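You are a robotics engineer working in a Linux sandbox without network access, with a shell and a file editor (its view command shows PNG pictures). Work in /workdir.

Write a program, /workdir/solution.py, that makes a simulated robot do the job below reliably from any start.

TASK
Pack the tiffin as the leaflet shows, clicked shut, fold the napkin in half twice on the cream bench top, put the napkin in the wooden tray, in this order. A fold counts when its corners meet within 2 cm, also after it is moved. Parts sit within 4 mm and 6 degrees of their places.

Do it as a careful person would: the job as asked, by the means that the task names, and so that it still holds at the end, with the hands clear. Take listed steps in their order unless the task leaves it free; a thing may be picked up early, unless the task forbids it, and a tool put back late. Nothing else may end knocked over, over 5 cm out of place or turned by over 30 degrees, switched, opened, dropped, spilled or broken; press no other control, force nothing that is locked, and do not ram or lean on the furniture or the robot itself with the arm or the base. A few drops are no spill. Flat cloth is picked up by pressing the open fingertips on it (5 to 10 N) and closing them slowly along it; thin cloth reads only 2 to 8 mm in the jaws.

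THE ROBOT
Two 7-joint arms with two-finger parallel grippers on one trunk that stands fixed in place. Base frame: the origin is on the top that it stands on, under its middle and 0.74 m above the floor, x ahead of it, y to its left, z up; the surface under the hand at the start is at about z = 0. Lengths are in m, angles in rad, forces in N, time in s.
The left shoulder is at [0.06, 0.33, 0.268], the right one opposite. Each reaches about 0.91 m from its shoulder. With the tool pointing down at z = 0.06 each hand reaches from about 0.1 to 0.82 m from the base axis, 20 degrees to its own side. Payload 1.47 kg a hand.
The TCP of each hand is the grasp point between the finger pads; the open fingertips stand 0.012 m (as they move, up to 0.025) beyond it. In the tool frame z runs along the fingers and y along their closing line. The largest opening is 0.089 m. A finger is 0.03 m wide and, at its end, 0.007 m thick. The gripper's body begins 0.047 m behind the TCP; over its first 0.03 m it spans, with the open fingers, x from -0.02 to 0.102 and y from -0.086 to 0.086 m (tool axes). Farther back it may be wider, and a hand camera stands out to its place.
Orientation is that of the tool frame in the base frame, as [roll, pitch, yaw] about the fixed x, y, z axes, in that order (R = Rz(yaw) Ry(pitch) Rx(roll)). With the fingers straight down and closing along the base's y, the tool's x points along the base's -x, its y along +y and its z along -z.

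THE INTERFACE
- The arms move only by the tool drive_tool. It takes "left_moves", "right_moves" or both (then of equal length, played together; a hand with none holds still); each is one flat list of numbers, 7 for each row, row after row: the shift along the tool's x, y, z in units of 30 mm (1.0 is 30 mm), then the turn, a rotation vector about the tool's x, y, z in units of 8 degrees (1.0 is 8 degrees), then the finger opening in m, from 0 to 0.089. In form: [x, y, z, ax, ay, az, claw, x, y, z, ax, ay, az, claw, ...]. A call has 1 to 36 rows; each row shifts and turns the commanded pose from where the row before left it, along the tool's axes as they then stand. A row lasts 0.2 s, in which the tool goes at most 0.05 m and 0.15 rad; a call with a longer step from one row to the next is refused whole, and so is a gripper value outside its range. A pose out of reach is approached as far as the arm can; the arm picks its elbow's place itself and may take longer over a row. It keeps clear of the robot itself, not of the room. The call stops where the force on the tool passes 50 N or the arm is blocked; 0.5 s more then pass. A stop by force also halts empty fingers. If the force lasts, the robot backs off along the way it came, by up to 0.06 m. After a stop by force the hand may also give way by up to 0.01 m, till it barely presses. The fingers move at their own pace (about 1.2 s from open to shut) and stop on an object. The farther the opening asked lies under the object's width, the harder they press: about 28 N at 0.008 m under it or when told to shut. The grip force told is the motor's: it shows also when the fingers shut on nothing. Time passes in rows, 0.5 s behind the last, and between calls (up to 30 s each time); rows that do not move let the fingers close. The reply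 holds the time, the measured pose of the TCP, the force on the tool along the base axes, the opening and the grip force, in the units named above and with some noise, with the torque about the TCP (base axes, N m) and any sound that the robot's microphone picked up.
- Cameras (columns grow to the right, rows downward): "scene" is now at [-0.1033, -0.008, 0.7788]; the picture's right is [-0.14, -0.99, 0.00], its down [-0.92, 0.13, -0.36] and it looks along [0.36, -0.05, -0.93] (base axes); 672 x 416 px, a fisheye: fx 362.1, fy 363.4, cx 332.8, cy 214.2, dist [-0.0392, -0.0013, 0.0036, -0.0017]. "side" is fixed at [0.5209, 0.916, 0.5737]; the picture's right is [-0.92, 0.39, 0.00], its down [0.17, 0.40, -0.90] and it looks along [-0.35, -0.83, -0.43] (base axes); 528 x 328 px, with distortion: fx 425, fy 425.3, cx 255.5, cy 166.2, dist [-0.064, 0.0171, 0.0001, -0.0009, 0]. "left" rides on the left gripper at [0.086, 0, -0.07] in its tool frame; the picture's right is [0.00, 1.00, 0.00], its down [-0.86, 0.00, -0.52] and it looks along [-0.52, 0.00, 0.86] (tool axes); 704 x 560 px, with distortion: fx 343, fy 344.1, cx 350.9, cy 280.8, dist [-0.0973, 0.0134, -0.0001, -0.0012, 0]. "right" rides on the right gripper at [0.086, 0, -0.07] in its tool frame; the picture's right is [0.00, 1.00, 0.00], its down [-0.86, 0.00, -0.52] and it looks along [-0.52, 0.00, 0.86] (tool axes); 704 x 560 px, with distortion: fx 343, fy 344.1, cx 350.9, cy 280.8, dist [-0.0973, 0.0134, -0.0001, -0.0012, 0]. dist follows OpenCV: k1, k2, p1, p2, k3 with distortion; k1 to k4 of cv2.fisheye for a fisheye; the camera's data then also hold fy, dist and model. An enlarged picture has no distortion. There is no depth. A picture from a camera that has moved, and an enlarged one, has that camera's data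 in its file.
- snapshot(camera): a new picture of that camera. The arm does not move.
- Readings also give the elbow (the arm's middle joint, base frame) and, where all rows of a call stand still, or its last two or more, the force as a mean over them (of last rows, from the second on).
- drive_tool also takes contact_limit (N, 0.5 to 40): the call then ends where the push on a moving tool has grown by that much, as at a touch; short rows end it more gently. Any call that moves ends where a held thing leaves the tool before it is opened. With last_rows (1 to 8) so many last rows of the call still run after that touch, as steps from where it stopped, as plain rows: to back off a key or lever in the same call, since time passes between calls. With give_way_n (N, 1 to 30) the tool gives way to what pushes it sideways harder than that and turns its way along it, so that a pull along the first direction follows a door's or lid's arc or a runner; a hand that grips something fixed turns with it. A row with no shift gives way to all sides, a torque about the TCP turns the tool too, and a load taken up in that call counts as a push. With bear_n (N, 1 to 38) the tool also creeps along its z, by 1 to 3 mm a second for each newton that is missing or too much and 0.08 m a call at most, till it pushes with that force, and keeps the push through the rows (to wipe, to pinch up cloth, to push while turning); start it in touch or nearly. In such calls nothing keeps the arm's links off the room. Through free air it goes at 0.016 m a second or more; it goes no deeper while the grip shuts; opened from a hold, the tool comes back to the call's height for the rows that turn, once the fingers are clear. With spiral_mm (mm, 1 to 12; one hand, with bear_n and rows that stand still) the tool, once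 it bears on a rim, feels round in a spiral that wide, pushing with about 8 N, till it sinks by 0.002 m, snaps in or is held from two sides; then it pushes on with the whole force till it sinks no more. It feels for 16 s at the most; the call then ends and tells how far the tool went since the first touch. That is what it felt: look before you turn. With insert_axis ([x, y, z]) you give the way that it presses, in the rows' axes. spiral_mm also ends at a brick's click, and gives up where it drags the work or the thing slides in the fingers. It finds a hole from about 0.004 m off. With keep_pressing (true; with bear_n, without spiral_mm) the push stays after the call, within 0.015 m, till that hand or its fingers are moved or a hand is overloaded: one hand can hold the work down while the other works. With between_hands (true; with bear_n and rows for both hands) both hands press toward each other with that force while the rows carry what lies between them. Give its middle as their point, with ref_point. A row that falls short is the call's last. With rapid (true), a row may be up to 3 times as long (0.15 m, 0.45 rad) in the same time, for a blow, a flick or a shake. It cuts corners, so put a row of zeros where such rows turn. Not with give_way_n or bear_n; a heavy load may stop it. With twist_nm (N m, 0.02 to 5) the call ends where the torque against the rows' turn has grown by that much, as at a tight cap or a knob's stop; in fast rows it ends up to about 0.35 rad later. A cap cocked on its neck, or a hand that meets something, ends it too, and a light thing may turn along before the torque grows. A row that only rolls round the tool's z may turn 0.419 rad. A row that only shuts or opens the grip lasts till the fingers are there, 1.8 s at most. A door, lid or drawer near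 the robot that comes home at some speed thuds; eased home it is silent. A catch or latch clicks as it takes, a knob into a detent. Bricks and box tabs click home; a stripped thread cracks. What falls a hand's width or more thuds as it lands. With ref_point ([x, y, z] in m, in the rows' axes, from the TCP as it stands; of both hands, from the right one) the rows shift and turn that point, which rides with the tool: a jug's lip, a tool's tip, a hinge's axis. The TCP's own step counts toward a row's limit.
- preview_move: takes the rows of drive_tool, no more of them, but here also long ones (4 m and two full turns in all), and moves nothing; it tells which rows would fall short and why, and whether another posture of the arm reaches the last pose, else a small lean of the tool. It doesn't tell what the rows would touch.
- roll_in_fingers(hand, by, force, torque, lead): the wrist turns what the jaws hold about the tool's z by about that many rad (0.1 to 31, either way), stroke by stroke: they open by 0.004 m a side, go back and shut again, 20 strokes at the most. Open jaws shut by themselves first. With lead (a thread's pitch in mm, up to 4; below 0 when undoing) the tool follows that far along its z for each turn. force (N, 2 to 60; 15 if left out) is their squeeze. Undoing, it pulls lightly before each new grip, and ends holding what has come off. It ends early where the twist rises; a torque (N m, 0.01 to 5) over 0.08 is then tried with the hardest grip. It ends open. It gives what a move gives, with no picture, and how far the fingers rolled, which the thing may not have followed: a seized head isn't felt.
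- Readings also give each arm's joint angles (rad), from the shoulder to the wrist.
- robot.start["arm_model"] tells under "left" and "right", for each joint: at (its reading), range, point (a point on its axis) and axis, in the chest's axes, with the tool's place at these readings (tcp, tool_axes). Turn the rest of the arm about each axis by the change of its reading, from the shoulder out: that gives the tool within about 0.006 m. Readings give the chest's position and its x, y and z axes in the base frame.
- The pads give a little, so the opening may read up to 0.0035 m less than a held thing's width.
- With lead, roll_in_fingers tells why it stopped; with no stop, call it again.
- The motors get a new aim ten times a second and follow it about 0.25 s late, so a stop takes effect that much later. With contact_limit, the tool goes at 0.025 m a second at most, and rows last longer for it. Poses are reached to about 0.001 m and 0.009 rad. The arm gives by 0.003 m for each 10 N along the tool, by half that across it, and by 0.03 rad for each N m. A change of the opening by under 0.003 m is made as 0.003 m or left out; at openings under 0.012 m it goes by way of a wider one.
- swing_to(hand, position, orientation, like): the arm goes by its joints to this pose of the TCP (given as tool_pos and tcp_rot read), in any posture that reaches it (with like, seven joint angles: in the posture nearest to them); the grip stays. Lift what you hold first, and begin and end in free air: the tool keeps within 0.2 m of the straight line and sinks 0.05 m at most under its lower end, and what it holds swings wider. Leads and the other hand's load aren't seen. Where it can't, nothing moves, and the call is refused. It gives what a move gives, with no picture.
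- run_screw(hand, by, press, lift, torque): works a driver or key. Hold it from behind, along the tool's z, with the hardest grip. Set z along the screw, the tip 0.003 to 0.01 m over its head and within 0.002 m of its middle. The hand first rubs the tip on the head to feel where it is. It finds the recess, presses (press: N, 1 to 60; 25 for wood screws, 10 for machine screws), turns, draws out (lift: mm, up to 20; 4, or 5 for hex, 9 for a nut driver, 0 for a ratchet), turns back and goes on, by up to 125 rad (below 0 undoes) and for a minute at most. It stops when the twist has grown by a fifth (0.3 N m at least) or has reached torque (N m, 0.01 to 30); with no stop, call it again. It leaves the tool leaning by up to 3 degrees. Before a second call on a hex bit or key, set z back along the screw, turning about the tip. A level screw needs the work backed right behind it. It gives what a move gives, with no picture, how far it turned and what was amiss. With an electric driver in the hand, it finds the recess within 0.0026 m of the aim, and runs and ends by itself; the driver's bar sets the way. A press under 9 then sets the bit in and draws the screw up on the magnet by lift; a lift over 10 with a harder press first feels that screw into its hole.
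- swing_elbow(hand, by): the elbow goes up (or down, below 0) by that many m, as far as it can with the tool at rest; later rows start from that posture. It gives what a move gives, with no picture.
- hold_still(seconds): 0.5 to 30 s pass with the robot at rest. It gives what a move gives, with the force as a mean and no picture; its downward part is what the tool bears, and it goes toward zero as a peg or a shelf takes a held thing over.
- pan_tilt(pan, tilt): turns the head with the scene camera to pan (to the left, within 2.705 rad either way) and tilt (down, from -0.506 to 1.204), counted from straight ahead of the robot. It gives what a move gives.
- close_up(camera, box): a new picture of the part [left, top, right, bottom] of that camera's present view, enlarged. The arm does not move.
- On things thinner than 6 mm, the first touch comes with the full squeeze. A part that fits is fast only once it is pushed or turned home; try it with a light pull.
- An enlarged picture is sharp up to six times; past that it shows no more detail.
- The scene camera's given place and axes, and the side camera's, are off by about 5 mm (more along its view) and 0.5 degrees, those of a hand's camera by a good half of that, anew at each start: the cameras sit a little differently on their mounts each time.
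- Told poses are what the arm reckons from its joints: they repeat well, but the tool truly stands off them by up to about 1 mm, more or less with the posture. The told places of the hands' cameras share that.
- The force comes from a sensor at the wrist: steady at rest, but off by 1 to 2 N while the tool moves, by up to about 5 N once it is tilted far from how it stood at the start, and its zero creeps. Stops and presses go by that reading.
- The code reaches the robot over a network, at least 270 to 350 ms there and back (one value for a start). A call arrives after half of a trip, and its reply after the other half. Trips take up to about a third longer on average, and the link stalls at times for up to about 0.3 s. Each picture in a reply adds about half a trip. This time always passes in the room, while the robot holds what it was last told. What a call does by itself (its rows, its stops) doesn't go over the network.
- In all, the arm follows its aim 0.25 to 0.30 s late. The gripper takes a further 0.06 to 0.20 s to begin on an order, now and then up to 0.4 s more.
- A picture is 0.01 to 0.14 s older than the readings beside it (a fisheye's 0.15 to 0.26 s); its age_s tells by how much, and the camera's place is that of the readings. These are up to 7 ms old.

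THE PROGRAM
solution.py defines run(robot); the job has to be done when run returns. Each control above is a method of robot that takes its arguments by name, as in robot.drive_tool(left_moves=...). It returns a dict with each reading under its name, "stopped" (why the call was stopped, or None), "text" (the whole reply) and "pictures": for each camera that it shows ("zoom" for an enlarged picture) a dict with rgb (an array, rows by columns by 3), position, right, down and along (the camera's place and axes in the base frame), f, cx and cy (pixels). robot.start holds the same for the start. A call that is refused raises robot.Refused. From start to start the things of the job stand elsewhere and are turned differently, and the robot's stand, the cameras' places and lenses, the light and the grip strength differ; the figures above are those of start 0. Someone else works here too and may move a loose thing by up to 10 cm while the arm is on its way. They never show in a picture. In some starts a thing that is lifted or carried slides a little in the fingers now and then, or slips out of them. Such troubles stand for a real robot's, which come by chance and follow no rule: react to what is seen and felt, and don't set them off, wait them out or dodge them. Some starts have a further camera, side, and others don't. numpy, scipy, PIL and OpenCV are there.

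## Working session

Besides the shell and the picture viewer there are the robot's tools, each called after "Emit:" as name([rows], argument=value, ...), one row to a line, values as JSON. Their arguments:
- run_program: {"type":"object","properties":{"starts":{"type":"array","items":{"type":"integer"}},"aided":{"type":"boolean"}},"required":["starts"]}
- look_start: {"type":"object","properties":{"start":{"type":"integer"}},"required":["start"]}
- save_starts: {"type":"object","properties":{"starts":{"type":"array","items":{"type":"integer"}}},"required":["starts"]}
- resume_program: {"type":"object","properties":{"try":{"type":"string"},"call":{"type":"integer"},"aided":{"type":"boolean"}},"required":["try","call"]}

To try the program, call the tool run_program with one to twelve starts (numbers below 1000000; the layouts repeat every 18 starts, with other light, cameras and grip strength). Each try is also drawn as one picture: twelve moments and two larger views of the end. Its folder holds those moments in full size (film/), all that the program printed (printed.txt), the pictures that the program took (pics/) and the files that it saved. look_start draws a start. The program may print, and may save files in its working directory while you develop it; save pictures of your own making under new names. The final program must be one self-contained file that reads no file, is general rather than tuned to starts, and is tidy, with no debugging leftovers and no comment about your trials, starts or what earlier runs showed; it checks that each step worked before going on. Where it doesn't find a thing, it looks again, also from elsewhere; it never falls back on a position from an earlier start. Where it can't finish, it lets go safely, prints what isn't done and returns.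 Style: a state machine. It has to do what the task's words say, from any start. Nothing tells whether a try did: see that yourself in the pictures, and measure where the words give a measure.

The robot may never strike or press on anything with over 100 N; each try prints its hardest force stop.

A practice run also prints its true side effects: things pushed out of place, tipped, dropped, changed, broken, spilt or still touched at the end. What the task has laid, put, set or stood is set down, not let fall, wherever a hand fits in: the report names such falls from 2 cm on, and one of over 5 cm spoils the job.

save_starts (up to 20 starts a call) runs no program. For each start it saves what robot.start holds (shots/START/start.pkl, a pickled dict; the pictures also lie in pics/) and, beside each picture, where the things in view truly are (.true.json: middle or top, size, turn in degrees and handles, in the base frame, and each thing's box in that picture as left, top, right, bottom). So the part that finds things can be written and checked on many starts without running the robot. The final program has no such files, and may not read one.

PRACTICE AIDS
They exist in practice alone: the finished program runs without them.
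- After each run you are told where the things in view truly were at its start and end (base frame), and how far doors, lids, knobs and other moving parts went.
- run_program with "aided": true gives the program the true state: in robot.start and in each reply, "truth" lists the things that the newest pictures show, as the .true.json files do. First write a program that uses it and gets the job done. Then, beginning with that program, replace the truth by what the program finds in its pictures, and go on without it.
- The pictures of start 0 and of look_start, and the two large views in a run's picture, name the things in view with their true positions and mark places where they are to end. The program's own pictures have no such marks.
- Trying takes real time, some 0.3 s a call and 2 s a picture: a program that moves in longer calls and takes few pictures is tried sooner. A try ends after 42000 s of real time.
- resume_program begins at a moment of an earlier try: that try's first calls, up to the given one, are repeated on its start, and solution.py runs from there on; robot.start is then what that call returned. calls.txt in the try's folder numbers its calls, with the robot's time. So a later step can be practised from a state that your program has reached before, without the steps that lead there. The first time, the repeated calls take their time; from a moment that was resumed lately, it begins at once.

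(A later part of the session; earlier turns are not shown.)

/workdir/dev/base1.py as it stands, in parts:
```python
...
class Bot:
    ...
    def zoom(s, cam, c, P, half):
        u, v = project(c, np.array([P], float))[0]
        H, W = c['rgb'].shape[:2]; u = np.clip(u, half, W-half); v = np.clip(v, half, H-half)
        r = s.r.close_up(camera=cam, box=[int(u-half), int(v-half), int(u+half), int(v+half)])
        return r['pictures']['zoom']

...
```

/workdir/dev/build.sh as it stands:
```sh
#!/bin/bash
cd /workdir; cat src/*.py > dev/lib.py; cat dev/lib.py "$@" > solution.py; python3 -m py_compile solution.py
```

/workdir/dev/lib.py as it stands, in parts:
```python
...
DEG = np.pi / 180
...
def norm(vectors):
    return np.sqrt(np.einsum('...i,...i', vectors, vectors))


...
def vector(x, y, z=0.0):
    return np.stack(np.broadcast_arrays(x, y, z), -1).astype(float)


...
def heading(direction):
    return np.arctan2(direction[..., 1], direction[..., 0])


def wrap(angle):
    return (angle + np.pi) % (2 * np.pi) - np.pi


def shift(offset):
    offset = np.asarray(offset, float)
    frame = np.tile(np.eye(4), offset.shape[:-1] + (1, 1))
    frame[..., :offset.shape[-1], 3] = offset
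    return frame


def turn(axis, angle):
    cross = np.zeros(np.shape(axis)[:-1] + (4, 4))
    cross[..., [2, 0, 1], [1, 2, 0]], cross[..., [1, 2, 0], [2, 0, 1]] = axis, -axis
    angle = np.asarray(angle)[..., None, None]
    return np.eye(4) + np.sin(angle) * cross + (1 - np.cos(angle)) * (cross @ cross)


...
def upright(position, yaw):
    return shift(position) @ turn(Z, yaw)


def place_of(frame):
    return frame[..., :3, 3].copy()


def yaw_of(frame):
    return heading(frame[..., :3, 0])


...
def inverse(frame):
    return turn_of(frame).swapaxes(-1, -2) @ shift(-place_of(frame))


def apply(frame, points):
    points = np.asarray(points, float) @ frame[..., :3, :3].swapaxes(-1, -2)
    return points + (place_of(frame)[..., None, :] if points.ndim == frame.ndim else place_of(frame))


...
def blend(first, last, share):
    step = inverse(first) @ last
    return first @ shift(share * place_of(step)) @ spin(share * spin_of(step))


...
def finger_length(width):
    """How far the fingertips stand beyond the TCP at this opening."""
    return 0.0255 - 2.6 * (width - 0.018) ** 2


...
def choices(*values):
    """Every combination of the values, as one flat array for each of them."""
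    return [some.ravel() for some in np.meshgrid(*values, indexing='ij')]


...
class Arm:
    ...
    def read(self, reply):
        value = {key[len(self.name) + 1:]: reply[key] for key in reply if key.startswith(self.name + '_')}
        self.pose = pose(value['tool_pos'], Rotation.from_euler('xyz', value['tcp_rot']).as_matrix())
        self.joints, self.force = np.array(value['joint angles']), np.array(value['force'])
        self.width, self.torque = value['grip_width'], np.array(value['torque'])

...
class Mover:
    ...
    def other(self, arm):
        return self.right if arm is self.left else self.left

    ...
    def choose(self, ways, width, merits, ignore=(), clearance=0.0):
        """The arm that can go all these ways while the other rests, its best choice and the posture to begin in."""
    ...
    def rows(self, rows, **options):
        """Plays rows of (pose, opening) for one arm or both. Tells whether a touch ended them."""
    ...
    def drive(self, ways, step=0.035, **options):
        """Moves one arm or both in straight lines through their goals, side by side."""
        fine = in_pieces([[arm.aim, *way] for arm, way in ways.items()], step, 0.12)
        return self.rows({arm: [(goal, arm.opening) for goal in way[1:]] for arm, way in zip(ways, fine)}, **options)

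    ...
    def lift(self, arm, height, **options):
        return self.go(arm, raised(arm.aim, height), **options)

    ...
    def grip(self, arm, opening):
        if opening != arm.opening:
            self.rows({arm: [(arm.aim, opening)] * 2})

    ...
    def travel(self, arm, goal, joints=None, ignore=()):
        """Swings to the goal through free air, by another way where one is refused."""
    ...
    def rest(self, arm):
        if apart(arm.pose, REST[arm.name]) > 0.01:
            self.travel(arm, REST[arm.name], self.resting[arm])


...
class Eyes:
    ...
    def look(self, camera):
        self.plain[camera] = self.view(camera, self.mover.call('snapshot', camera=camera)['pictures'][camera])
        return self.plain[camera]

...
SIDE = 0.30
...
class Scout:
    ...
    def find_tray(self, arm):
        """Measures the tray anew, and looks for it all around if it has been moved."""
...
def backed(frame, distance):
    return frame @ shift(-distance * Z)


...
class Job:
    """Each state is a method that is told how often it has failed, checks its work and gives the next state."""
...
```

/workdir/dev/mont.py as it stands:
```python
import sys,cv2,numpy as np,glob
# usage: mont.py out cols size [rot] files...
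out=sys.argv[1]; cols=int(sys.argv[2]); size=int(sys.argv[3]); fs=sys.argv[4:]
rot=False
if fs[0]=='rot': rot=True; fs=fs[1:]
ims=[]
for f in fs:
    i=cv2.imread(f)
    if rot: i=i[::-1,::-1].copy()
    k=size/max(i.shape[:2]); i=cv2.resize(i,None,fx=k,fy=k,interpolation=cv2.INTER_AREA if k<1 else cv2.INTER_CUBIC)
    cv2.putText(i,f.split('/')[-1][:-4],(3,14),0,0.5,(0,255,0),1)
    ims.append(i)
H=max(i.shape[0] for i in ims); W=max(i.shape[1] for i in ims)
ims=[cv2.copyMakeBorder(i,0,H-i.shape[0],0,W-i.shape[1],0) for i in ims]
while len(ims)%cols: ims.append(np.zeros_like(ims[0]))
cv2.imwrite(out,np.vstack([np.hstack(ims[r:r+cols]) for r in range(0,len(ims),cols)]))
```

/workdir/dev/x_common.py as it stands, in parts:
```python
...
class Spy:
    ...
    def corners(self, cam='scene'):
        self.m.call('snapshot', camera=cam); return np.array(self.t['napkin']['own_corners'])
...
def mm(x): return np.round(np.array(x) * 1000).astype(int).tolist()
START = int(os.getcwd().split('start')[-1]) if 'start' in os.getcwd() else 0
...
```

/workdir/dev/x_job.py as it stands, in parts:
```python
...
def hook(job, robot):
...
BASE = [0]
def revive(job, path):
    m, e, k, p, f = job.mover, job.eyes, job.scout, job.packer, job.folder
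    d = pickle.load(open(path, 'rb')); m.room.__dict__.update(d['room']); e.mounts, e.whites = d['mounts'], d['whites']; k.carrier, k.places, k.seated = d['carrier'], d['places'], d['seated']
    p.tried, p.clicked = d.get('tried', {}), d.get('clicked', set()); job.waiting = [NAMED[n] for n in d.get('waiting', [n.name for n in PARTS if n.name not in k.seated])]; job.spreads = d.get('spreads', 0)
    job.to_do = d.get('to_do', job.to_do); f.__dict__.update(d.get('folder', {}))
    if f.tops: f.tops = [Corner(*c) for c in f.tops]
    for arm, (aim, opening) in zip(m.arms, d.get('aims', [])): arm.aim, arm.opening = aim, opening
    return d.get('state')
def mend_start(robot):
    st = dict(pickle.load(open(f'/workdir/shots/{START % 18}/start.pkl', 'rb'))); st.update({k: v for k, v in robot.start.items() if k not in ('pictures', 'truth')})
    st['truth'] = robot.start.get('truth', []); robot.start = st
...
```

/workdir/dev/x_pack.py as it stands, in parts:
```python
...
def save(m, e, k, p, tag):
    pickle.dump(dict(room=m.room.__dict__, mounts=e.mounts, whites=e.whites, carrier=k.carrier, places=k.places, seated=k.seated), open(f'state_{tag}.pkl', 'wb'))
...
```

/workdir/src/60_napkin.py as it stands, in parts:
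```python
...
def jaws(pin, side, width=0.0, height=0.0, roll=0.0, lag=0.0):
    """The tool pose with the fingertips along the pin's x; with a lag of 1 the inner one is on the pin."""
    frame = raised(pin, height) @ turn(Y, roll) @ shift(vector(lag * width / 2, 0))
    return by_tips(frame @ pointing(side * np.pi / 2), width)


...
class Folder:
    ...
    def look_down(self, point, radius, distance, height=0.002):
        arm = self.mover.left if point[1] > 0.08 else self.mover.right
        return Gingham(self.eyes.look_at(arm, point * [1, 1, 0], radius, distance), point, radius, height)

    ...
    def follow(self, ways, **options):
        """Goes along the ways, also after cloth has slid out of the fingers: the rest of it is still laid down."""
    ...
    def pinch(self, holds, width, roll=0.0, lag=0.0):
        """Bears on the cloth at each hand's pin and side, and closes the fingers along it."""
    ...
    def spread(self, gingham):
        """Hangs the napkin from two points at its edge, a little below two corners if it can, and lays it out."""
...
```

```bash
cd /workdir; ls runs/097_start1/pics | grep -v json | grep -v scene | tail -12 | tr '\n' ' '; ls runs/097_start1/film; tail -30 runs/097_start1/calls.txt | cut -c1-110; sed -n 1,40p src/42_things.py | grep -n -i tray; grep -n "TRAY" src/*.py | head -5
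```

```text
035_zoom.png 037_zoom.png 052_zoom.png 081_zoom.png 096_zoom.png 098_zoom.png 120_zoom.png 128_zoom.png 129_zoom.png 144_zoom.png 147_zoom.png 162_zoom.png 00_0s.png
01_13s.png
02_55s.png
03_79s.png
04_120s.png
05_149s.png
06_198s.png
07_219s.png
08_277s.png
09_339s.png
10_386s.png
11_398s.png
100 316.8 s drive_tool
101 334.3 s drive_tool
102 335.7 s drive_tool
103 338.6 s drive_tool
104 339.0 s snapshot
105 347.0 s drive_tool
106 348.9 s drive_tool
107 350.8 s drive_tool
108 352.4 s drive_tool
109 356.1 s swing_to
110 358.0 s swing_to
111 358.4 s close_up
112 359.1 s snapshot
113 362.0 s swing_to
114 362.4 s close_up
115 364.8 s drive_tool
116 368.3 s swing_to
117 370.5 s drive_tool
118 372.9 s drive_tool
119 377.0 s drive_tool
120 378.5 s drive_tool
121 385.2 s drive_tool
122 385.5 s snapshot
123 390.8 s drive_tool
124 391.1 s snapshot
125 393.4 s drive_tool
126 395.0 s drive_tool
127 396.9 s swing_to
128 397.2 s close_up
129 398.0 s snapshot
src/25_shapes.py:6:TRAY_HALF, TRAY_WALL, TRAY_TOP, TRAY_FLOOR = 0.113, 0.008, 0.022, 0.005
src/25_shapes.py:50:    return straight_sides(TRAY_HALF, TRAY_HALF, TRAY_TOP)
src/30_move.py:118:            beyond = outside(abs(x) - TRAY_HALF, abs(y) - TRAY_HALF)
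src/30_move.py:119:            gaps.append(outside(np.maximum(beyond, -beyond - TRAY_WALL), z - TRAY_TOP))
src/30_move.py:144:        for name, frame, half in (('tray', self.tray, (TRAY_HALF, TRAY_HALF)), ('board', self.board, BOARD_HALF)):
```

```bash
cd /workdir; python3 dev/mont.py v/a.png 3 520 runs/097_start1/pics/144_zoom.png runs/097_start1/pics/162_zoom.png runs/097_start12/pics/$(ls runs/097_start12/pics | grep zoom.png | tail -1) runs/097_start1/film/10_386s.png runs/097_start1/film/09_339s.png runs/097_start4/pics/$(ls runs/097_start4/pics | grep zoom.png | tail -1)
```

```text
(no output)
```

View /workdir/v/a.png

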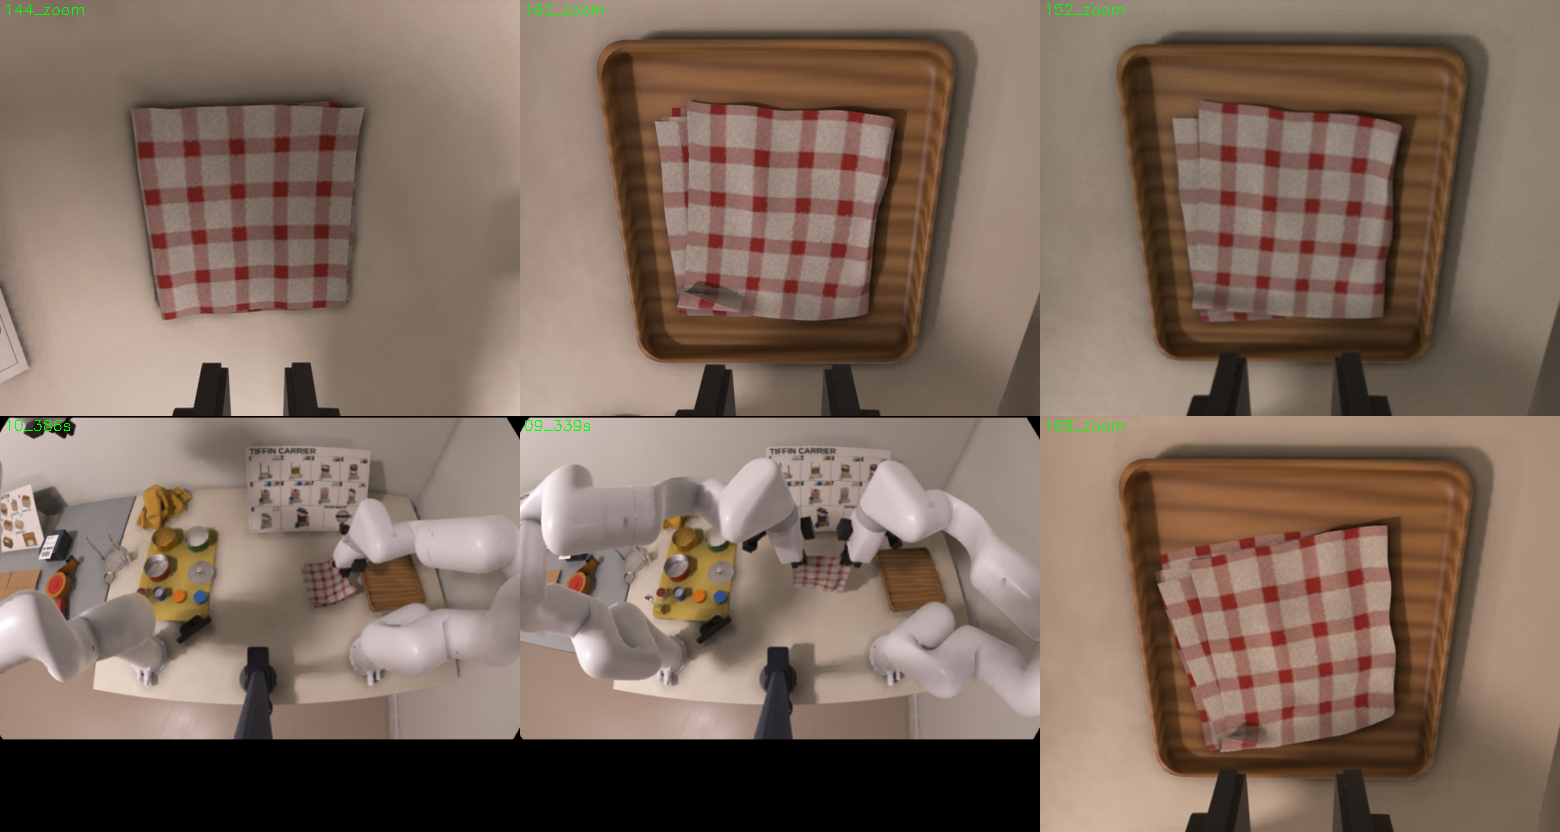

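```bash
cd /workdir; cat > dev/e_c2.py <<'EOF'
# carry variants from a resumed quarter; CASES[run number] = (run, call, known x offsets, options)
def carry(f,note,edge=0,depth=0.028,aside=0.0,roll=2,lag=1,lean=0.3,drop=0.03,onward=0.0,back=0.035,nip=None):
    mover,start=f.mover,f.quarter; nip=nip or depth+0.018
    face=start@turn(Z,edge*f.sense*np.pi/2); own=upright((SIDE/4-depth,aside*f.sense),0)
    yaws,sides=choices(np.arange(4)*np.pi/2,(1,-1)); goals=f.room.tray@turn(Z,yaws); turned=upright(place_of(face),yaw_of(goals))
    astray=abs(wrap(yaw_of(goals)-heading(place_of(goals-face))))
    stages=[(blend(face,turned,s),0.008,0) for s in (0.25,0.5,0.75,1)]
    stages+=[(blend(turned,goals,s),h,r) for s,h,r in ((0.15,0.04,lean/2),(0.35,0.05,lean),(0.8,0.05,lean),(1,drop,lean))]
    way=[jaws(face@own,sides,nip,h,lag=lag) for h in (0.1,0)]+[jaws(fr@own,sides,0,h,r) for fr,h,r in stages]
    arm,best,posture=mover.choose([way],0.03,np.where(astray<0.9,-0.1*astray,-9))
    mover.rest(mover.other(arm)); mover.grip(arm,nip); mover.travel(arm,way[0][best],posture)
    f.pinch({arm:(face@own,sides[best])},nip,roll*DEG,lag); print('w',mm(arm.width*10),'turn',round(wrap(yaw_of(goals[best])-yaw_of(face))/DEG),end=' '); note('pinch')
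    f.quarter=goals[best]@turn(Z,-edge*f.sense*np.pi/2)
    f.follow({arm:[s[best] for s in way[2:6]]},step=0.012); note('turn')
    f.follow({arm:[s[best] for s in way[6:]]},step=0.012); note('end')
    mover.rows({arm:[(arm.aim,w) for w in (0.012,0.016,0.016,0.016)]})
    f.follow({arm:[backed(shift(onward*goals[best][:3,0])@arm.aim,back)]},step=0.008); mover.lift(arm,0.1); note('free')
def run(robot):
    try:
        r,call,known,options=CASES[int(os.getcwd().split('/')[-1][:3])]
        mend_start(robot); job=Job(robot); BASE[0]=call; s=hook(job,robot); f=job.folder; revive(job,f'/workdir/runs/{r:03d}_start{START}/st_{call}.pkl'); job.eyes.look('right')
        c=apply(inverse(f.quarter),s.corners()); orders=[[(i+k*d)%4 for k in range(4)] for i in range(4) for d in (1,-1)]
        order=min(orders,key=lambda o:norm(-(c[o][1:,0]-c[o][0,0])*1000-known)); print(options,end=' ')
        def note(tag):
            c=apply(inverse(f.quarter),s.corners())[order]; d=c[1:]-c[0]
            print(f'{tag} x{mm(-d[:,0])} y{mm(d[:,1]*f.sense)} ={mm(spread(c))}'.replace(', ',','),end='| ')
        job.scout.find_tray(job.mover.right); carry(f,note,**options); f.look_down(place_of(f.quarter),0.15,0.33)
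    except Exception: print(traceback.format_exc()[-300:])
EOF
cat > dev/v2.py <<'EOF'
S1=(97,112,[3,-5,-13])
CASES={98:(*S1,{}),99:(*S1,dict(depth=0.016)),100:(*S1,dict(depth=0.042)),101:(*S1,dict(edge=1)),102:(*S1,dict(edge=1,depth=0.016))}
EOF
dev/build.sh dev/x_common.py dev/x_job.py dev/e_c2.py dev/v2.py; python3 -c "import solution"; sed -n '/^def jaws/,/^def eased/p' src/60_napkin.py | head -6; grep -n "def pointing" -A4 src/*.py; grep -n "def by_tips" -A4 src/*.py
```

```text
def jaws(pin, side, width=0.0, height=0.0, roll=0.0, lag=0.0):
    """The tool pose with the fingertips along the pin's x; with a lag of 1 the inner one is on the pin."""
    frame = raised(pin, height) @ turn(Y, roll) @ shift(vector(lag * width / 2, 0))
    return by_tips(frame @ pointing(side * np.pi / 2), width)


src/10_base.py:127:def pointing(yaw, pitch=0.0):
src/10_base.py-128-    """Fingers down, camera on the yaw side; with pitch the fingers lean to that side."""
src/10_base.py-129-    return turn(Z, yaw) @ turn(X, np.pi) @ turn(Y, pitch)
src/10_base.py-130-
src/10_base.py-131-
src/10_base.py:137:def by_tips(frame, width):
src/10_base.py-138-    """The tool pose that has the middle of its fingertips in this frame."""
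src/10_base.py-139-    return frame @ shift(vector(0, 0, -finger_length(width)))
```

Emit:
resume_program(try="097_start1", call=112, aided=true)

```text
start 1: the program ran to its end; ended at 411 s after 21 calls; force stops 0; side effects: none; picture: runs/098_start1/film.png
truly, at the start (base frame, m): tiffin carrier middle [0.271, 0.029, 0.077], turned -91.0 degrees; yellow tin middle [0.462, 0.327, 0.029], turned -92.0 degrees; green tin middle [0.457, 0.207, 0.029], turned -92.0 degrees; red tin middle [0.345, 0.332, 0.029], turned -92.0 degrees; pickle pot middle [0.257, 0.372, 0.022], turned -92.0 degrees; steel cover middle [0.336, 0.185, 0.022], turned 90.0 degrees; tiffin spoon middle [0.206, 0.372, 0.066], turned -92.0 degrees; salt pot middle [0.254, 0.308, 0.027], turned -92.0 degrees; pickle lid middle [0.251, 0.245, 0.016], turned 88.0 degrees; carrying handle middle [0.156, 0.197, 0.014], turned 128.0 degrees; salt lid middle [0.249, 0.177, 0.016], turned 88.0 degrees; napkin middle [0.356, -0.18, 0.014], its own corners [[0.338, -0.231, 0.001], [0.256, -0.178, 0.03], [0.315, -0.033, 0.001], [0.505, -0.216, 0.003]], 41% lying open; cream bench top top [0.332, -0.075, 0.0], turned 90.0 degrees; napkin tray top [0.317, -0.454, 0.005], turned -84.0 degrees; leaflet middle [0.603, -0.175, 0.133], turned -87.0 degrees; yellow chopping board middle [0.345, 0.272, 0.023], turned -92.0 degrees
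truly, at the end (base frame, m): tiffin carrier middle [0.381, 0.52, 0.077], turned -92.0 degrees; yellow tin middle [0.462, 0.327, 0.029], turned -92.0 degrees; green tin middle [0.457, 0.207, 0.029], turned -92.0 degrees; red tin middle [0.345, 0.332, 0.029], turned -92.0 degrees; pickle pot middle [0.257, 0.372, 0.022], turned -92.0 degrees; steel cover middle [0.336, 0.185, 0.022], turned 90.0 degrees; tiffin spoon middle [0.206, 0.372, 0.066], turned -92.0 degrees; salt pot middle [0.254, 0.308, 0.027], turned -92.0 degrees; pickle lid middle [0.251, 0.245, 0.016], turned 88.0 degrees; carrying handle middle [0.156, 0.197, 0.014], turned 128.0 degrees; salt lid middle [0.249, 0.177, 0.016], turned 88.0 degrees; napkin middle [0.321, -0.444, 0.008], its own corners [[0.388, -0.369, 0.006], [0.392, -0.376, 0.009], [0.382, -0.359, 0.007], [0.383, -0.363, 0.006]], 26% lying open; cream bench top top [0.332, -0.075, 0.0], turned 90.0 degrees; napkin tray top [0.317, -0.454, 0.005], turned -84.0 degrees; wooden tray middle [0.317, -0.454, 0.011], turned -84.0 degrees; leaflet middle [0.603, -0.175, 0.133], turned -87.0 degrees
{} w 92 turn -85 pinch x[5,-4,-9] y[4,6,1] =14| turn x[6,-1,-5] y[12,11,3] =14| end x[19,14,8] y[8,8,2] =21| free x[18,14,7] y[8,8,3] =20|
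```

Emit:
resume_program(try="097_start1", call=112, aided=true)

```text
start 1: the program ran to its end; ended at 406 s after 21 calls; force stops 0; side effects: none; picture: runs/099_start1/film.png
truly, at the start (base frame, m): tiffin carrier middle [0.271, 0.029, 0.077], turned -91.0 degrees; yellow tin middle [0.462, 0.327, 0.029], turned -92.0 degrees; green tin middle [0.457, 0.207, 0.029], turned -92.0 degrees; red tin middle [0.345, 0.332, 0.029], turned -92.0 degrees; pickle pot middle [0.257, 0.372, 0.022], turned -92.0 degrees; steel cover middle [0.336, 0.185, 0.022], turned 90.0 degrees; tiffin spoon middle [0.206, 0.372, 0.066], turned -92.0 degrees; salt pot middle [0.254, 0.308, 0.027], turned -92.0 degrees; pickle lid middle [0.251, 0.245, 0.016], turned 88.0 degrees; carrying handle middle [0.156, 0.197, 0.014], turned 128.0 degrees; salt lid middle [0.249, 0.177, 0.016], turned 88.0 degrees; napkin middle [0.356, -0.18, 0.014], its own corners [[0.338, -0.231, 0.001], [0.256, -0.178, 0.03], [0.315, -0.033, 0.001], [0.505, -0.216, 0.003]], 41% lying open; cream bench top top [0.332, -0.075, 0.0], turned 90.0 degrees; napkin tray top [0.317, -0.454, 0.005], turned -84.0 degrees; leaflet middle [0.603, -0.175, 0.133], turned -87.0 degrees; yellow chopping board middle [0.345, 0.272, 0.023], turned -92.0 degrees
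truly, at the end (base frame, m): tiffin carrier middle [0.381, 0.52, 0.077], turned -92.0 degrees; yellow tin middle [0.462, 0.327, 0.029], turned -92.0 degrees; green tin middle [0.457, 0.207, 0.029], turned -92.0 degrees; red tin middle [0.345, 0.332, 0.029], turned -92.0 degrees; pickle pot middle [0.257, 0.372, 0.022], turned -92.0 degrees; steel cover middle [0.336, 0.185, 0.022], turned 90.0 degrees; tiffin spoon middle [0.206, 0.372, 0.066], turned -92.0 degrees; salt pot middle [0.254, 0.308, 0.027], turned -92.0 degrees; pickle lid middle [0.251, 0.245, 0.016], turned 88.0 degrees; carrying handle middle [0.156, 0.197, 0.014], turned 128.0 degrees; salt lid middle [0.249, 0.177, 0.016], turned 88.0 degrees; napkin middle [0.349, -0.414, 0.013], its own corners [[0.37, -0.323, 0.037], [0.36, -0.331, 0.042], [0.359, -0.329, 0.041], [0.364, -0.326, 0.038]], 22% lying open; cream bench top top [0.332, -0.075, 0.0], turned 90.0 degrees; napkin tray top [0.317, -0.454, 0.005], turned -84.0 degrees; wooden tray middle [0.317, -0.454, 0.011], turned -84.0 degrees; leaflet middle [0.603, -0.175, 0.133], turned -87.0 degrees
{'depth': 0.016} w 32 turn 5 pinch x[2,-7,-12] y[3,6,1] =14| turn x[2,-5,-12] y[3,6,1] =14| end x[2,-3,-10] y[-2,-4,-6] =13| free x[1,-4,-11] y[-2,-5,-7] =14|
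```

Emit:
resume_program(try="097_start1", call=112, aided=true)

```text
start 1: the program ran to its end; ended at 411 s after 21 calls; force stops 0; side effects: none; picture: runs/100_start1/film.png
truly, at the start (base frame, m): tiffin carrier middle [0.271, 0.029, 0.077], turned -91.0 degrees; yellow tin middle [0.462, 0.327, 0.029], turned -92.0 degrees; green tin middle [0.457, 0.207, 0.029], turned -92.0 degrees; red tin middle [0.345, 0.332, 0.029], turned -92.0 degrees; pickle pot middle [0.257, 0.372, 0.022], turned -92.0 degrees; steel cover middle [0.336, 0.185, 0.022], turned 90.0 degrees; tiffin spoon middle [0.206, 0.372, 0.066], turned -92.0 degrees; salt pot middle [0.254, 0.308, 0.027], turned -92.0 degrees; pickle lid middle [0.251, 0.245, 0.016], turned 88.0 degrees; carrying handle middle [0.156, 0.197, 0.014], turned 128.0 degrees; salt lid middle [0.249, 0.177, 0.016], turned 88.0 degrees; napkin middle [0.356, -0.18, 0.014], its own corners [[0.338, -0.231, 0.001], [0.256, -0.178, 0.03], [0.315, -0.033, 0.001], [0.505, -0.216, 0.003]], 41% lying open; cream bench top top [0.332, -0.075, 0.0], turned 90.0 degrees; napkin tray top [0.317, -0.454, 0.005], turned -84.0 degrees; leaflet middle [0.603, -0.175, 0.133], turned -87.0 degrees; yellow chopping board middle [0.345, 0.272, 0.023], turned -92.0 degrees
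truly, at the end (base frame, m): tiffin carrier middle [0.381, 0.52, 0.077], turned -92.0 degrees; yellow tin middle [0.462, 0.327, 0.029], turned -92.0 degrees; green tin middle [0.457, 0.207, 0.029], turned -92.0 degrees; red tin middle [0.345, 0.332, 0.029], turned -92.0 degrees; pickle pot middle [0.257, 0.372, 0.022], turned -92.0 degrees; steel cover middle [0.336, 0.185, 0.022], turned 90.0 degrees; tiffin spoon middle [0.206, 0.372, 0.066], turned -92.0 degrees; salt pot middle [0.254, 0.308, 0.027], turned -92.0 degrees; pickle lid middle [0.251, 0.245, 0.016], turned 88.0 degrees; carrying handle middle [0.156, 0.197, 0.014], turned 128.0 degrees; salt lid middle [0.249, 0.177, 0.016], turned 88.0 degrees; napkin middle [0.313, -0.447, 0.009], its own corners [[0.369, -0.357, 0.006], [0.389, -0.379, 0.007], [0.386, -0.377, 0.006], [0.371, -0.368, 0.007]], 27% lying open; cream bench top top [0.332, -0.075, 0.0], turned 90.0 degrees; napkin tray top [0.317, -0.454, 0.005], turned -84.0 degrees; wooden tray middle [0.317, -0.454, 0.011], turned -84.0 degrees; leaflet middle [0.603, -0.175, 0.133], turned -87.0 degrees
{'depth': 0.042} w 28 turn -85 pinch x[4,1,-5] y[3,7,2] =9| turn x[3,6,2] y[4,10,6] =12| end x[3,15,26] y[2,17,18] =31| free x[2,13,24] y[3,17,18] =30|
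```

Emit:
resume_program(try="097_start1", call=112, aided=true)

```text
start 1: the program ran to its end; ended at 407 s after 21 calls; force stops 0; side effects: none; picture: runs/101_start1/film.png
truly, at the start (base frame, m): tiffin carrier middle [0.271, 0.029, 0.077], turned -91.0 degrees; yellow tin middle [0.462, 0.327, 0.029], turned -92.0 degrees; green tin middle [0.457, 0.207, 0.029], turned -92.0 degrees; red tin middle [0.345, 0.332, 0.029], turned -92.0 degrees; pickle pot middle [0.257, 0.372, 0.022], turned -92.0 degrees; steel cover middle [0.336, 0.185, 0.022], turned 90.0 degrees; tiffin spoon middle [0.206, 0.372, 0.066], turned -92.0 degrees; salt pot middle [0.254, 0.308, 0.027], turned -92.0 degrees; pickle lid middle [0.251, 0.245, 0.016], turned 88.0 degrees; carrying handle middle [0.156, 0.197, 0.014], turned 128.0 degrees; salt lid middle [0.249, 0.177, 0.016], turned 88.0 degrees; napkin middle [0.356, -0.18, 0.014], its own corners [[0.338, -0.231, 0.001], [0.256, -0.178, 0.03], [0.315, -0.033, 0.001], [0.505, -0.216, 0.003]], 41% lying open; cream bench top top [0.332, -0.075, 0.0], turned 90.0 degrees; napkin tray top [0.317, -0.454, 0.005], turned -84.0 degrees; leaflet middle [0.603, -0.175, 0.133], turned -87.0 degrees; yellow chopping board middle [0.345, 0.272, 0.023], turned -92.0 degrees
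truly, at the end (base frame, m): tiffin carrier middle [0.381, 0.52, 0.077], turned -92.0 degrees; yellow tin middle [0.462, 0.327, 0.029], turned -92.0 degrees; green tin middle [0.457, 0.207, 0.029], turned -92.0 degrees; red tin middle [0.345, 0.332, 0.029], turned -92.0 degrees; pickle pot middle [0.257, 0.372, 0.022], turned -92.0 degrees; steel cover middle [0.336, 0.185, 0.022], turned 90.0 degrees; tiffin spoon middle [0.206, 0.372, 0.066], turned -92.0 degrees; salt pot middle [0.254, 0.308, 0.027], turned -92.0 degrees; pickle lid middle [0.251, 0.245, 0.016], turned 88.0 degrees; carrying handle middle [0.156, 0.197, 0.014], turned 128.0 degrees; salt lid middle [0.249, 0.177, 0.016], turned 88.0 degrees; napkin middle [0.321, -0.414, 0.012], its own corners [[0.34, -0.286, 0.001], [0.246, -0.379, 0.015], [0.244, -0.38, 0.012], [0.332, -0.29, 0.001]], 32% lying open; cream bench top top [0.332, -0.075, 0.0], turned 90.0 degrees; napkin tray top [0.317, -0.454, 0.005], turned -84.0 degrees; wooden tray middle [0.317, -0.454, 0.011], turned -84.0 degrees; leaflet middle [0.603, -0.175, 0.133], turned -87.0 degrees
{'edge': 1} w 71 turn 5 pinch x[2,-6,-12] y[4,6,1] =14| turn x[2,-5,-12] y[3,6,1] =14| end x[3,-94,-103] y[1,-80,-83] =136| free x[2,-94,-103] y[1,-80,-83] =135|
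```

```bash
cd /workdir; cat runs/099_start1/log.txt | cut -c1-150; ls runs/099_start1/film | tr '\n' ' '; python3 - <<'EOF'
import glob
from PIL import Image
fs=sorted(glob.glob('runs/099_start1/film/*.png'))[-7:]
ims=[Image.open(f).convert('RGB').crop((330,120,560,290)).resize((460,340)) for f in fs]
z=sorted(glob.glob('runs/099_start1/pics/*zoom.png'))[-1]; ims.append(Image.open(z).convert('RGB').resize((460,340)))
o=Image.new('RGB',(460*4,680))
for i,m in enumerate(ims): o.paste(m,(i%4*460,i//4*340))
o.save('v/a.png')
EOF
```

```text
372 refit tray [0, 1, 1] 0.95
387 w [0.0032]
00_368s.png 01_368s.png 02_368s.png 03_370s.png 04_387s.png 05_387s.png 06_389s.png 07_389s.png 08_398s.png 09_404s.png 10_404s.png 11_406s.png 
```

View /workdir/v/a.png

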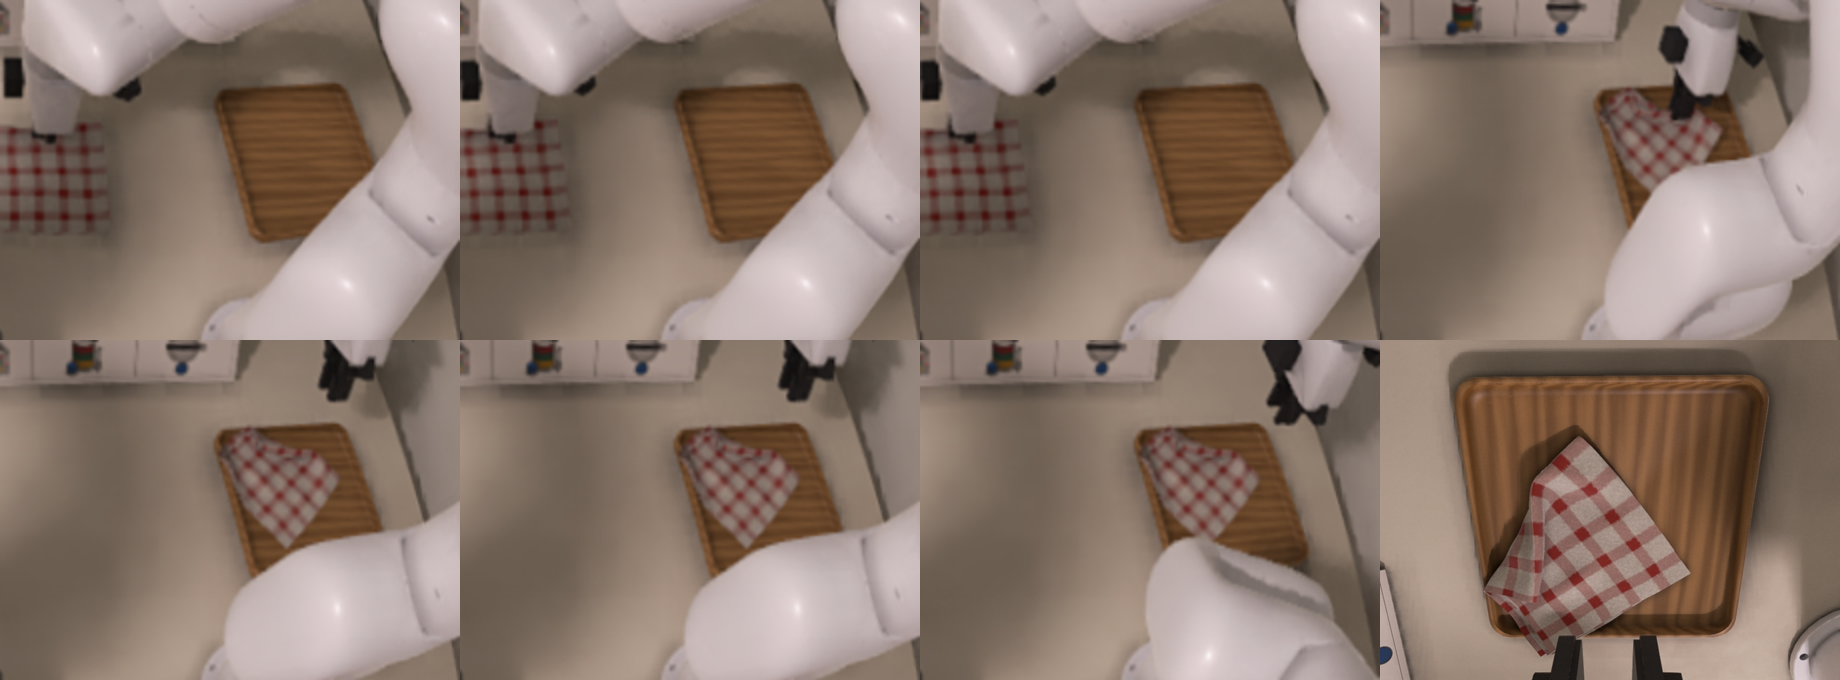

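```bash
cd /workdir
python3 - <<'EOF'
import re
s=open('dev/e_c2.py').read()
s=s.replace("job.scout.find_tray(job.mover.right); carry(f,note,**options);","job.scout.find_tray(job.mover.right) if 'strokes' not in options else 0; (strokes if 'strokes' in options else carry)(f,note,**options);").replace("print(options,end=' ')","print('' if 'strokes' in options else options,end=' ')")
s=s.replace("def run(robot):",'''def strokes(f,note,strokes):
    m=f.mover; arm=m.right; first=True
    for x,y,dx,dy,force,width in strokes:
        a=f.quarter@upright((x/1000,y/1000*f.sense),0); b=a@shift(vector(dx/1000,dy/1000*f.sense))
        if first:
            sides=np.array([1,-1]); arm,best,posture=m.choose([[jaws(a,sides,0.03,h) for h in (0.1,0)]],0.03,np.zeros(2)); side=sides[best]
            m.rest(m.other(arm)); m.grip(arm,width); m.travel(arm,jaws(a,side,width,0.1),posture); first=False
        m.grip(arm,width); m.drive({arm:[jaws(a,side,width,h) for h in (0.03,0.009)]},step=0.018)
        m.rows({arm:[(arm.aim,width)]*10},bear_n=force,keep_pressing=True); z=place_of(arm.pose)[2]-finger_length(width)
        n=int(np.hypot(dx,dy)/2); m.rows({arm:[(shift(place_of(b-a)*k/n)@arm.aim,width) for k in [*range(1,n+1),n,n]]},bear_n=force)
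        m.lift(arm,0.03); note(f'\\n@{x},{y} by {dx},{dy} {force}N z{mm(z)}')
def run(robot):''').replace("""={mm(spread(c))}'.replace(', ',','),end='| ')""","""={mm(spread(c))} T{mm(c[0,:2]*[1,f.sense])}'.replace(', ',','),end='| ')""")
open('dev/e_c2.py','w').write(s)
EOF
cat > dev/v2.py <<'EOF'
S1=(97,112,[3,-5,-13])
CASES={102:(*S1,dict(strokes=[(0,0,12,0,3,0.012),(0,0,12,0,3,0.012),(0,0,-12,0,3,0.012),(0,0,-12,0,8,0.012),(0,0,12,0,1.5,0.012),(0,0,0,12,3,0.012),(0,0,0,-12,3,0.012),(-40,-45,12,0,3,0.012),(-40,-45,0,12,3,0.012),(-40,-45,-12,-12,3,0.012),(50,0,12,0,3,0.012)]))}
EOF
dev/build.sh dev/x_common.py dev/x_job.py dev/e_c2.py dev/v2.py; python3 -c "import solution"
```

```text
(no output)
```

Emit:
resume_program(try="097_start1", call=112, aided=true)

```text
start 1: the program ran to its end; ended at 486 s after 65 calls; force stops 0; side effects: none; picture: runs/102_start1/film.png
truly, at the start (base frame, m): tiffin carrier middle [0.271, 0.029, 0.077], turned -91.0 degrees; yellow tin middle [0.462, 0.327, 0.029], turned -92.0 degrees; green tin middle [0.457, 0.207, 0.029], turned -92.0 degrees; red tin middle [0.345, 0.332, 0.029], turned -92.0 degrees; pickle pot middle [0.257, 0.372, 0.022], turned -92.0 degrees; steel cover middle [0.336, 0.185, 0.022], turned 90.0 degrees; tiffin spoon middle [0.206, 0.372, 0.066], turned -92.0 degrees; salt pot middle [0.254, 0.308, 0.027], turned -92.0 degrees; pickle lid middle [0.251, 0.245, 0.016], turned 88.0 degrees; carrying handle middle [0.156, 0.197, 0.014], turned 128.0 degrees; salt lid middle [0.249, 0.177, 0.016], turned 88.0 degrees; napkin middle [0.356, -0.18, 0.014], its own corners [[0.338, -0.231, 0.001], [0.256, -0.178, 0.03], [0.315, -0.033, 0.001], [0.505, -0.216, 0.003]],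 41% lying open; cream bench top top [0.332, -0.075, 0.0], turned 90.0 degrees; napkin tray top [0.317, -0.454, 0.005], turned -84.0 degrees; leaflet middle [0.603, -0.175, 0.133], turned -87.0 degrees; yellow chopping board middle [0.345, 0.272, 0.023], turned -92.0 degrees
truly, at the end (base frame, m): tiffin carrier middle [0.381, 0.52, 0.077], turned -92.0 degrees; yellow tin middle [0.462, 0.327, 0.029], turned -92.0 degrees; green tin middle [0.457, 0.207, 0.029], turned -92.0 degrees; red tin middle [0.345, 0.332, 0.029], turned -92.0 degrees; pickle pot middle [0.257, 0.372, 0.022], turned -92.0 degrees; steel cover middle [0.336, 0.185, 0.022], turned 90.0 degrees; tiffin spoon middle [0.206, 0.372, 0.066], turned -92.0 degrees; salt pot middle [0.254, 0.308, 0.027], turned -92.0 degrees; pickle lid middle [0.251, 0.245, 0.016], turned 88.0 degrees; carrying handle middle [0.156, 0.197, 0.014], turned 128.0 degrees; salt lid middle [0.249, 0.177, 0.016], turned 88.0 degrees; napkin middle [0.32, -0.09, 0.003], its own corners [[0.256, -0.017, 0.001], [0.244, -0.016, 0.004], [0.242, -0.02, 0.002], [0.25, -0.022, 0.001]], 26% lying open; cream bench top top [0.332, -0.075, 0.0], turned 90.0 degrees; napkin tray top [0.317, -0.454, 0.005], turned -84.0 degrees; leaflet middle [0.603, -0.175, 0.133], turned -87.0 degrees; yellow chopping board middle [0.345, 0.272, 0.023], turned -92.0 degrees
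 
@0,0 by 12,0 3N z2 x[2,-7,-12] y[3,5,0] =14 T[-67,-73]| 
@0,0 by 12,0 3N z2 x[2,-6,-12] y[3,5,1] =14 T[-55,-73]| 
@0,0 by -12,0 3N z2 x[2,-6,-12] y[3,6,1] =14 T[-67,-73]| 
@0,0 by -12,0 8N z2 x[1,-7,-13] y[3,5,1] =14 T[-77,-72]| 
@0,0 by 12,0 1.5N z3 x[2,-6,-12] y[3,6,1] =14 T[-67,-71]| 
@0,0 by 0,12 3N z2 x[2,-7,-13] y[3,6,1] =15 T[-67,-60]| 
@0,0 by 0,-12 3N z2 x[2,-6,-12] y[4,6,1] =14 T[-67,-72]| 
@-40,-45 by 12,0 3N z3 x[2,-6,-12] y[3,6,1] =14 T[-54,-73]| 
@-40,-45 by 0,12 3N z2 x[2,-6,-12] y[3,6,1] =14 T[-55,-62]| 
@-40,-45 by -12,-12 3N z3 x[3,-5,-11] y[3,6,1] =14 T[-66,-74]| 
@50,0 by 12,0 3N z2 x[2,-6,-12] y[4,6,1] =14 T[-56,-73]|
```

```bash
cd /workdir
grep -h mount runs/09[67]_start*/log.txt | cut -d' ' -f2- | sed 's/.*\] \[/[/' | tr '\n' ' '; python3 dev/mont.py v/a.png 3 480 $(ls runs/097_start17/pics/*zoom.png | tail -3) $(ls runs/097_start5/pics/*zoom.png | tail -3); sed -n '/^class Sighting/,/^def best_fit/p' src/20_see.py
```

```text
[0.76, 0.83, 0.72] [0.79, 0.8, 0.77] [0.77, 0.76, 0.7] [0.75, 0.77, 0.77] [0.73, 0.72, 0.72] [0.73, 0.77, 0.71] [0.73, 0.75, 0.64] [0.7, 0.69, 0.68] [0.75, 0.76, 0.73] [0.75, 0.72, 0.72] [0.78, 0.83, 0.73] [0.79, 0.74, 0.69] [0.77, 0.71, 0.71] [0.67, 0.72, 0.75] [0.76, 0.82, 0.72] [0.8, 0.8, 0.77] [0.77, 0.77, 0.61] [0.77, 0.78, 0.76] [0.56, 0.55, 0.51] [0.49, 0.57, 0.56] [0.36, 0.57, 0.44] [0.33, 0.41, 0.51] [0.74, 0.7, 0.62] [0.71, 0.68, 0.67] [0.52, 0.49, 0.53] [0.75, 0.74, 0.72] [0.77, 0.83, 0.78] [0.71, 0.75, 0.74] [0.39, 0.38, 0.35] [0.8, 0.83, 0.77] [0.75, 0.7, 0.67] [0.72, 0.7, 0.64] [0.72, 0.68, 0.61] [0.78, 0.71, 0.75] [0.67, 0.72, 0.77] class Sighting:
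    """A shape at a pose; spread tells how far each of its shifts and turns may be off."""
    shape: object
    pose: np.ndarray
    spread: tuple = (0.005, 0.005, 0.0005, 0.002, 0.002, 0.05)
    held: bool = False

    def outline(self, view):
        """Points in the base frame, the picture's directions across the lines there, and weights."""
        own = self.shape(apply(inverse(self.pose), view.eye))
        points, along = apply(self.pose, own[:, :3]), own[:, 3:6] @ self.pose[:3, :3].T
        keep = view.sees(points, self.held) & (own[:, 6] > 0)
        points, along = points[keep], along[keep]
        across = unit(view.project(points + 1e-4 * along) - view.project(points))[:, ::-1] * [1, -1]
        return points, across, own[keep, 6], own[:, 6].sum()

    def scores(self, views, shifts, slack=0.0):
        """How well the outline lies on edges of the pictures, up to 1, for each shift."""
        total, count = np.zeros(len(shifts)), 1e-9
        for view in views:
            points, across, weights, whole = self.outline(view)
            if len(points):
                blur = slack * view.scale(points.mean(0))
                edges = cv2.GaussianBlur(view.edges, (0, 0), blur) if blur > 0.5 else view.edges
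                twice = np.c_[across[:, 0] ** 2 - across[:, 1] ** 2, 2 * across[:, 0] * across[:, 1]]
                total += (sample(edges, view.project(points + shifts[:, None])) * twice).sum(2) @ weights
                count += weights.sum()
        return total / max(count, 0.5 * whole)

    def score(self, views):
        return self.scores(views, np.zeros((1, 3)))[0]

    def scan(self, views, reach, step=0.0012):
        """Shifts the sighting level, to where its outline fits best."""
        shifts = level_grid((-reach, -reach), (reach + 1e-6, reach + 1e-6), 0, step).reshape(-1, 3)
        scores = self.scores(views, shifts, step / 2)
        self.pose = shift(shifts[scores.argmax()]) @ self.pose
        return scores.max()


def edges_near(view, pixels, across, reach):
    """For each pixel, how far across its line the likeliest edge lies, and how distinct that is."""
    step = max(0.5, reach / 10)
    offsets = np.arange(-reach - 2 * step, reach + 2.01 * step, step)
    profile = np.mean([sample(view.tones, (pixels + aside * across[:, ::-1] * [1, -1])[:, None]
                              + offsets[:, None] * across[:, None]) for aside in (-2, 0, 2)], axis=0)
    slope = norm(profile[:, 2:] - profile[:, :-2]) / (2 * step)
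    before, at, after = slope[:, :-2], slope[:, 1:-1], slope[:, 2:]
    merit = np.minimum(at, 6 * view.grain) * np.exp(-(offsets[2:-2] / reach) ** 2) * (at >= before) * (at > after)
    best = np.arange(len(pixels)), merit.argmax(1)
    fine = 0.5 * (before[best] - after[best]) / (before[best] - 2 * at[best] + after[best] - 1e-9)
    return (offsets[2:-2][best[1]] + step * np.clip(fine, -1, 1),
            np.clip(at[best] / view.grain - 0.4, 0, 1) * (merit[best] > 0))


def fit(views, sightings, reach=0.003, mount=None):
    """Moves the sightings onto the edges of the pictures. Given a mount, that is fitted too and returned."""
    spreads = np.concatenate([sighting.spread for sighting in sightings] + [[0.003] * 3 + [0.005] * 3])
    moved = np.zeros(len(spreads))
    for share in (1, 1, 0.6, 0.6, 0.35, 0.35, 0.2, 0.2, 0.2):
        for view in views if mount is not None else ():
            view.remount(mount)
        normal, right = np.diag(spreads ** -2.0), -moved / spreads ** 2
        for view, (i, sighting) in product(views, enumerate(sightings)):
            points, across, weights, _ = sighting.outline(view)
            if len(points) < 4:
                continue
            pixels, scale = view.project(points), view.scale(points.mean(0))
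            window = max(2.0, share * reach * scale)
            misses, clarity = edges_near(view, pixels, across, window)
            weights = weights * clarity / (1 + (2.5 * misses / window) ** 2) / (0.5 + 0.0005 * scale) ** 2
            pull = np.array([((view.project(points + 1e-5 * axis) - pixels) * across).sum(1) / 1e-5
                             for axis in (X, Y, Z)]).T
            jacobian = np.zeros((len(points), len(spreads)))
            jacobian[:, 6 * i:6 * i + 6] = np.c_[pull, np.cross(points - sighting.pose[:3, 3], pull)]
            if mount is not None:
                axes = view.carrier[:3, :3]
                jacobian[:, -6:] = -np.c_[pull @ axes, np.cross(points - view.eye, pull) @ axes]
            normal += jacobian.T * weights @ jacobian
            right += jacobian.T @ (weights * misses)
        step = np.linalg.solve(normal, right)
        moved += step
        for sighting, change in zip(sightings, step.reshape(-1, 6)):
            sighting.pose = nudged(sighting.pose, change)
        if mount is not None:
            mount = mount + step[-6:]
    return mount
```

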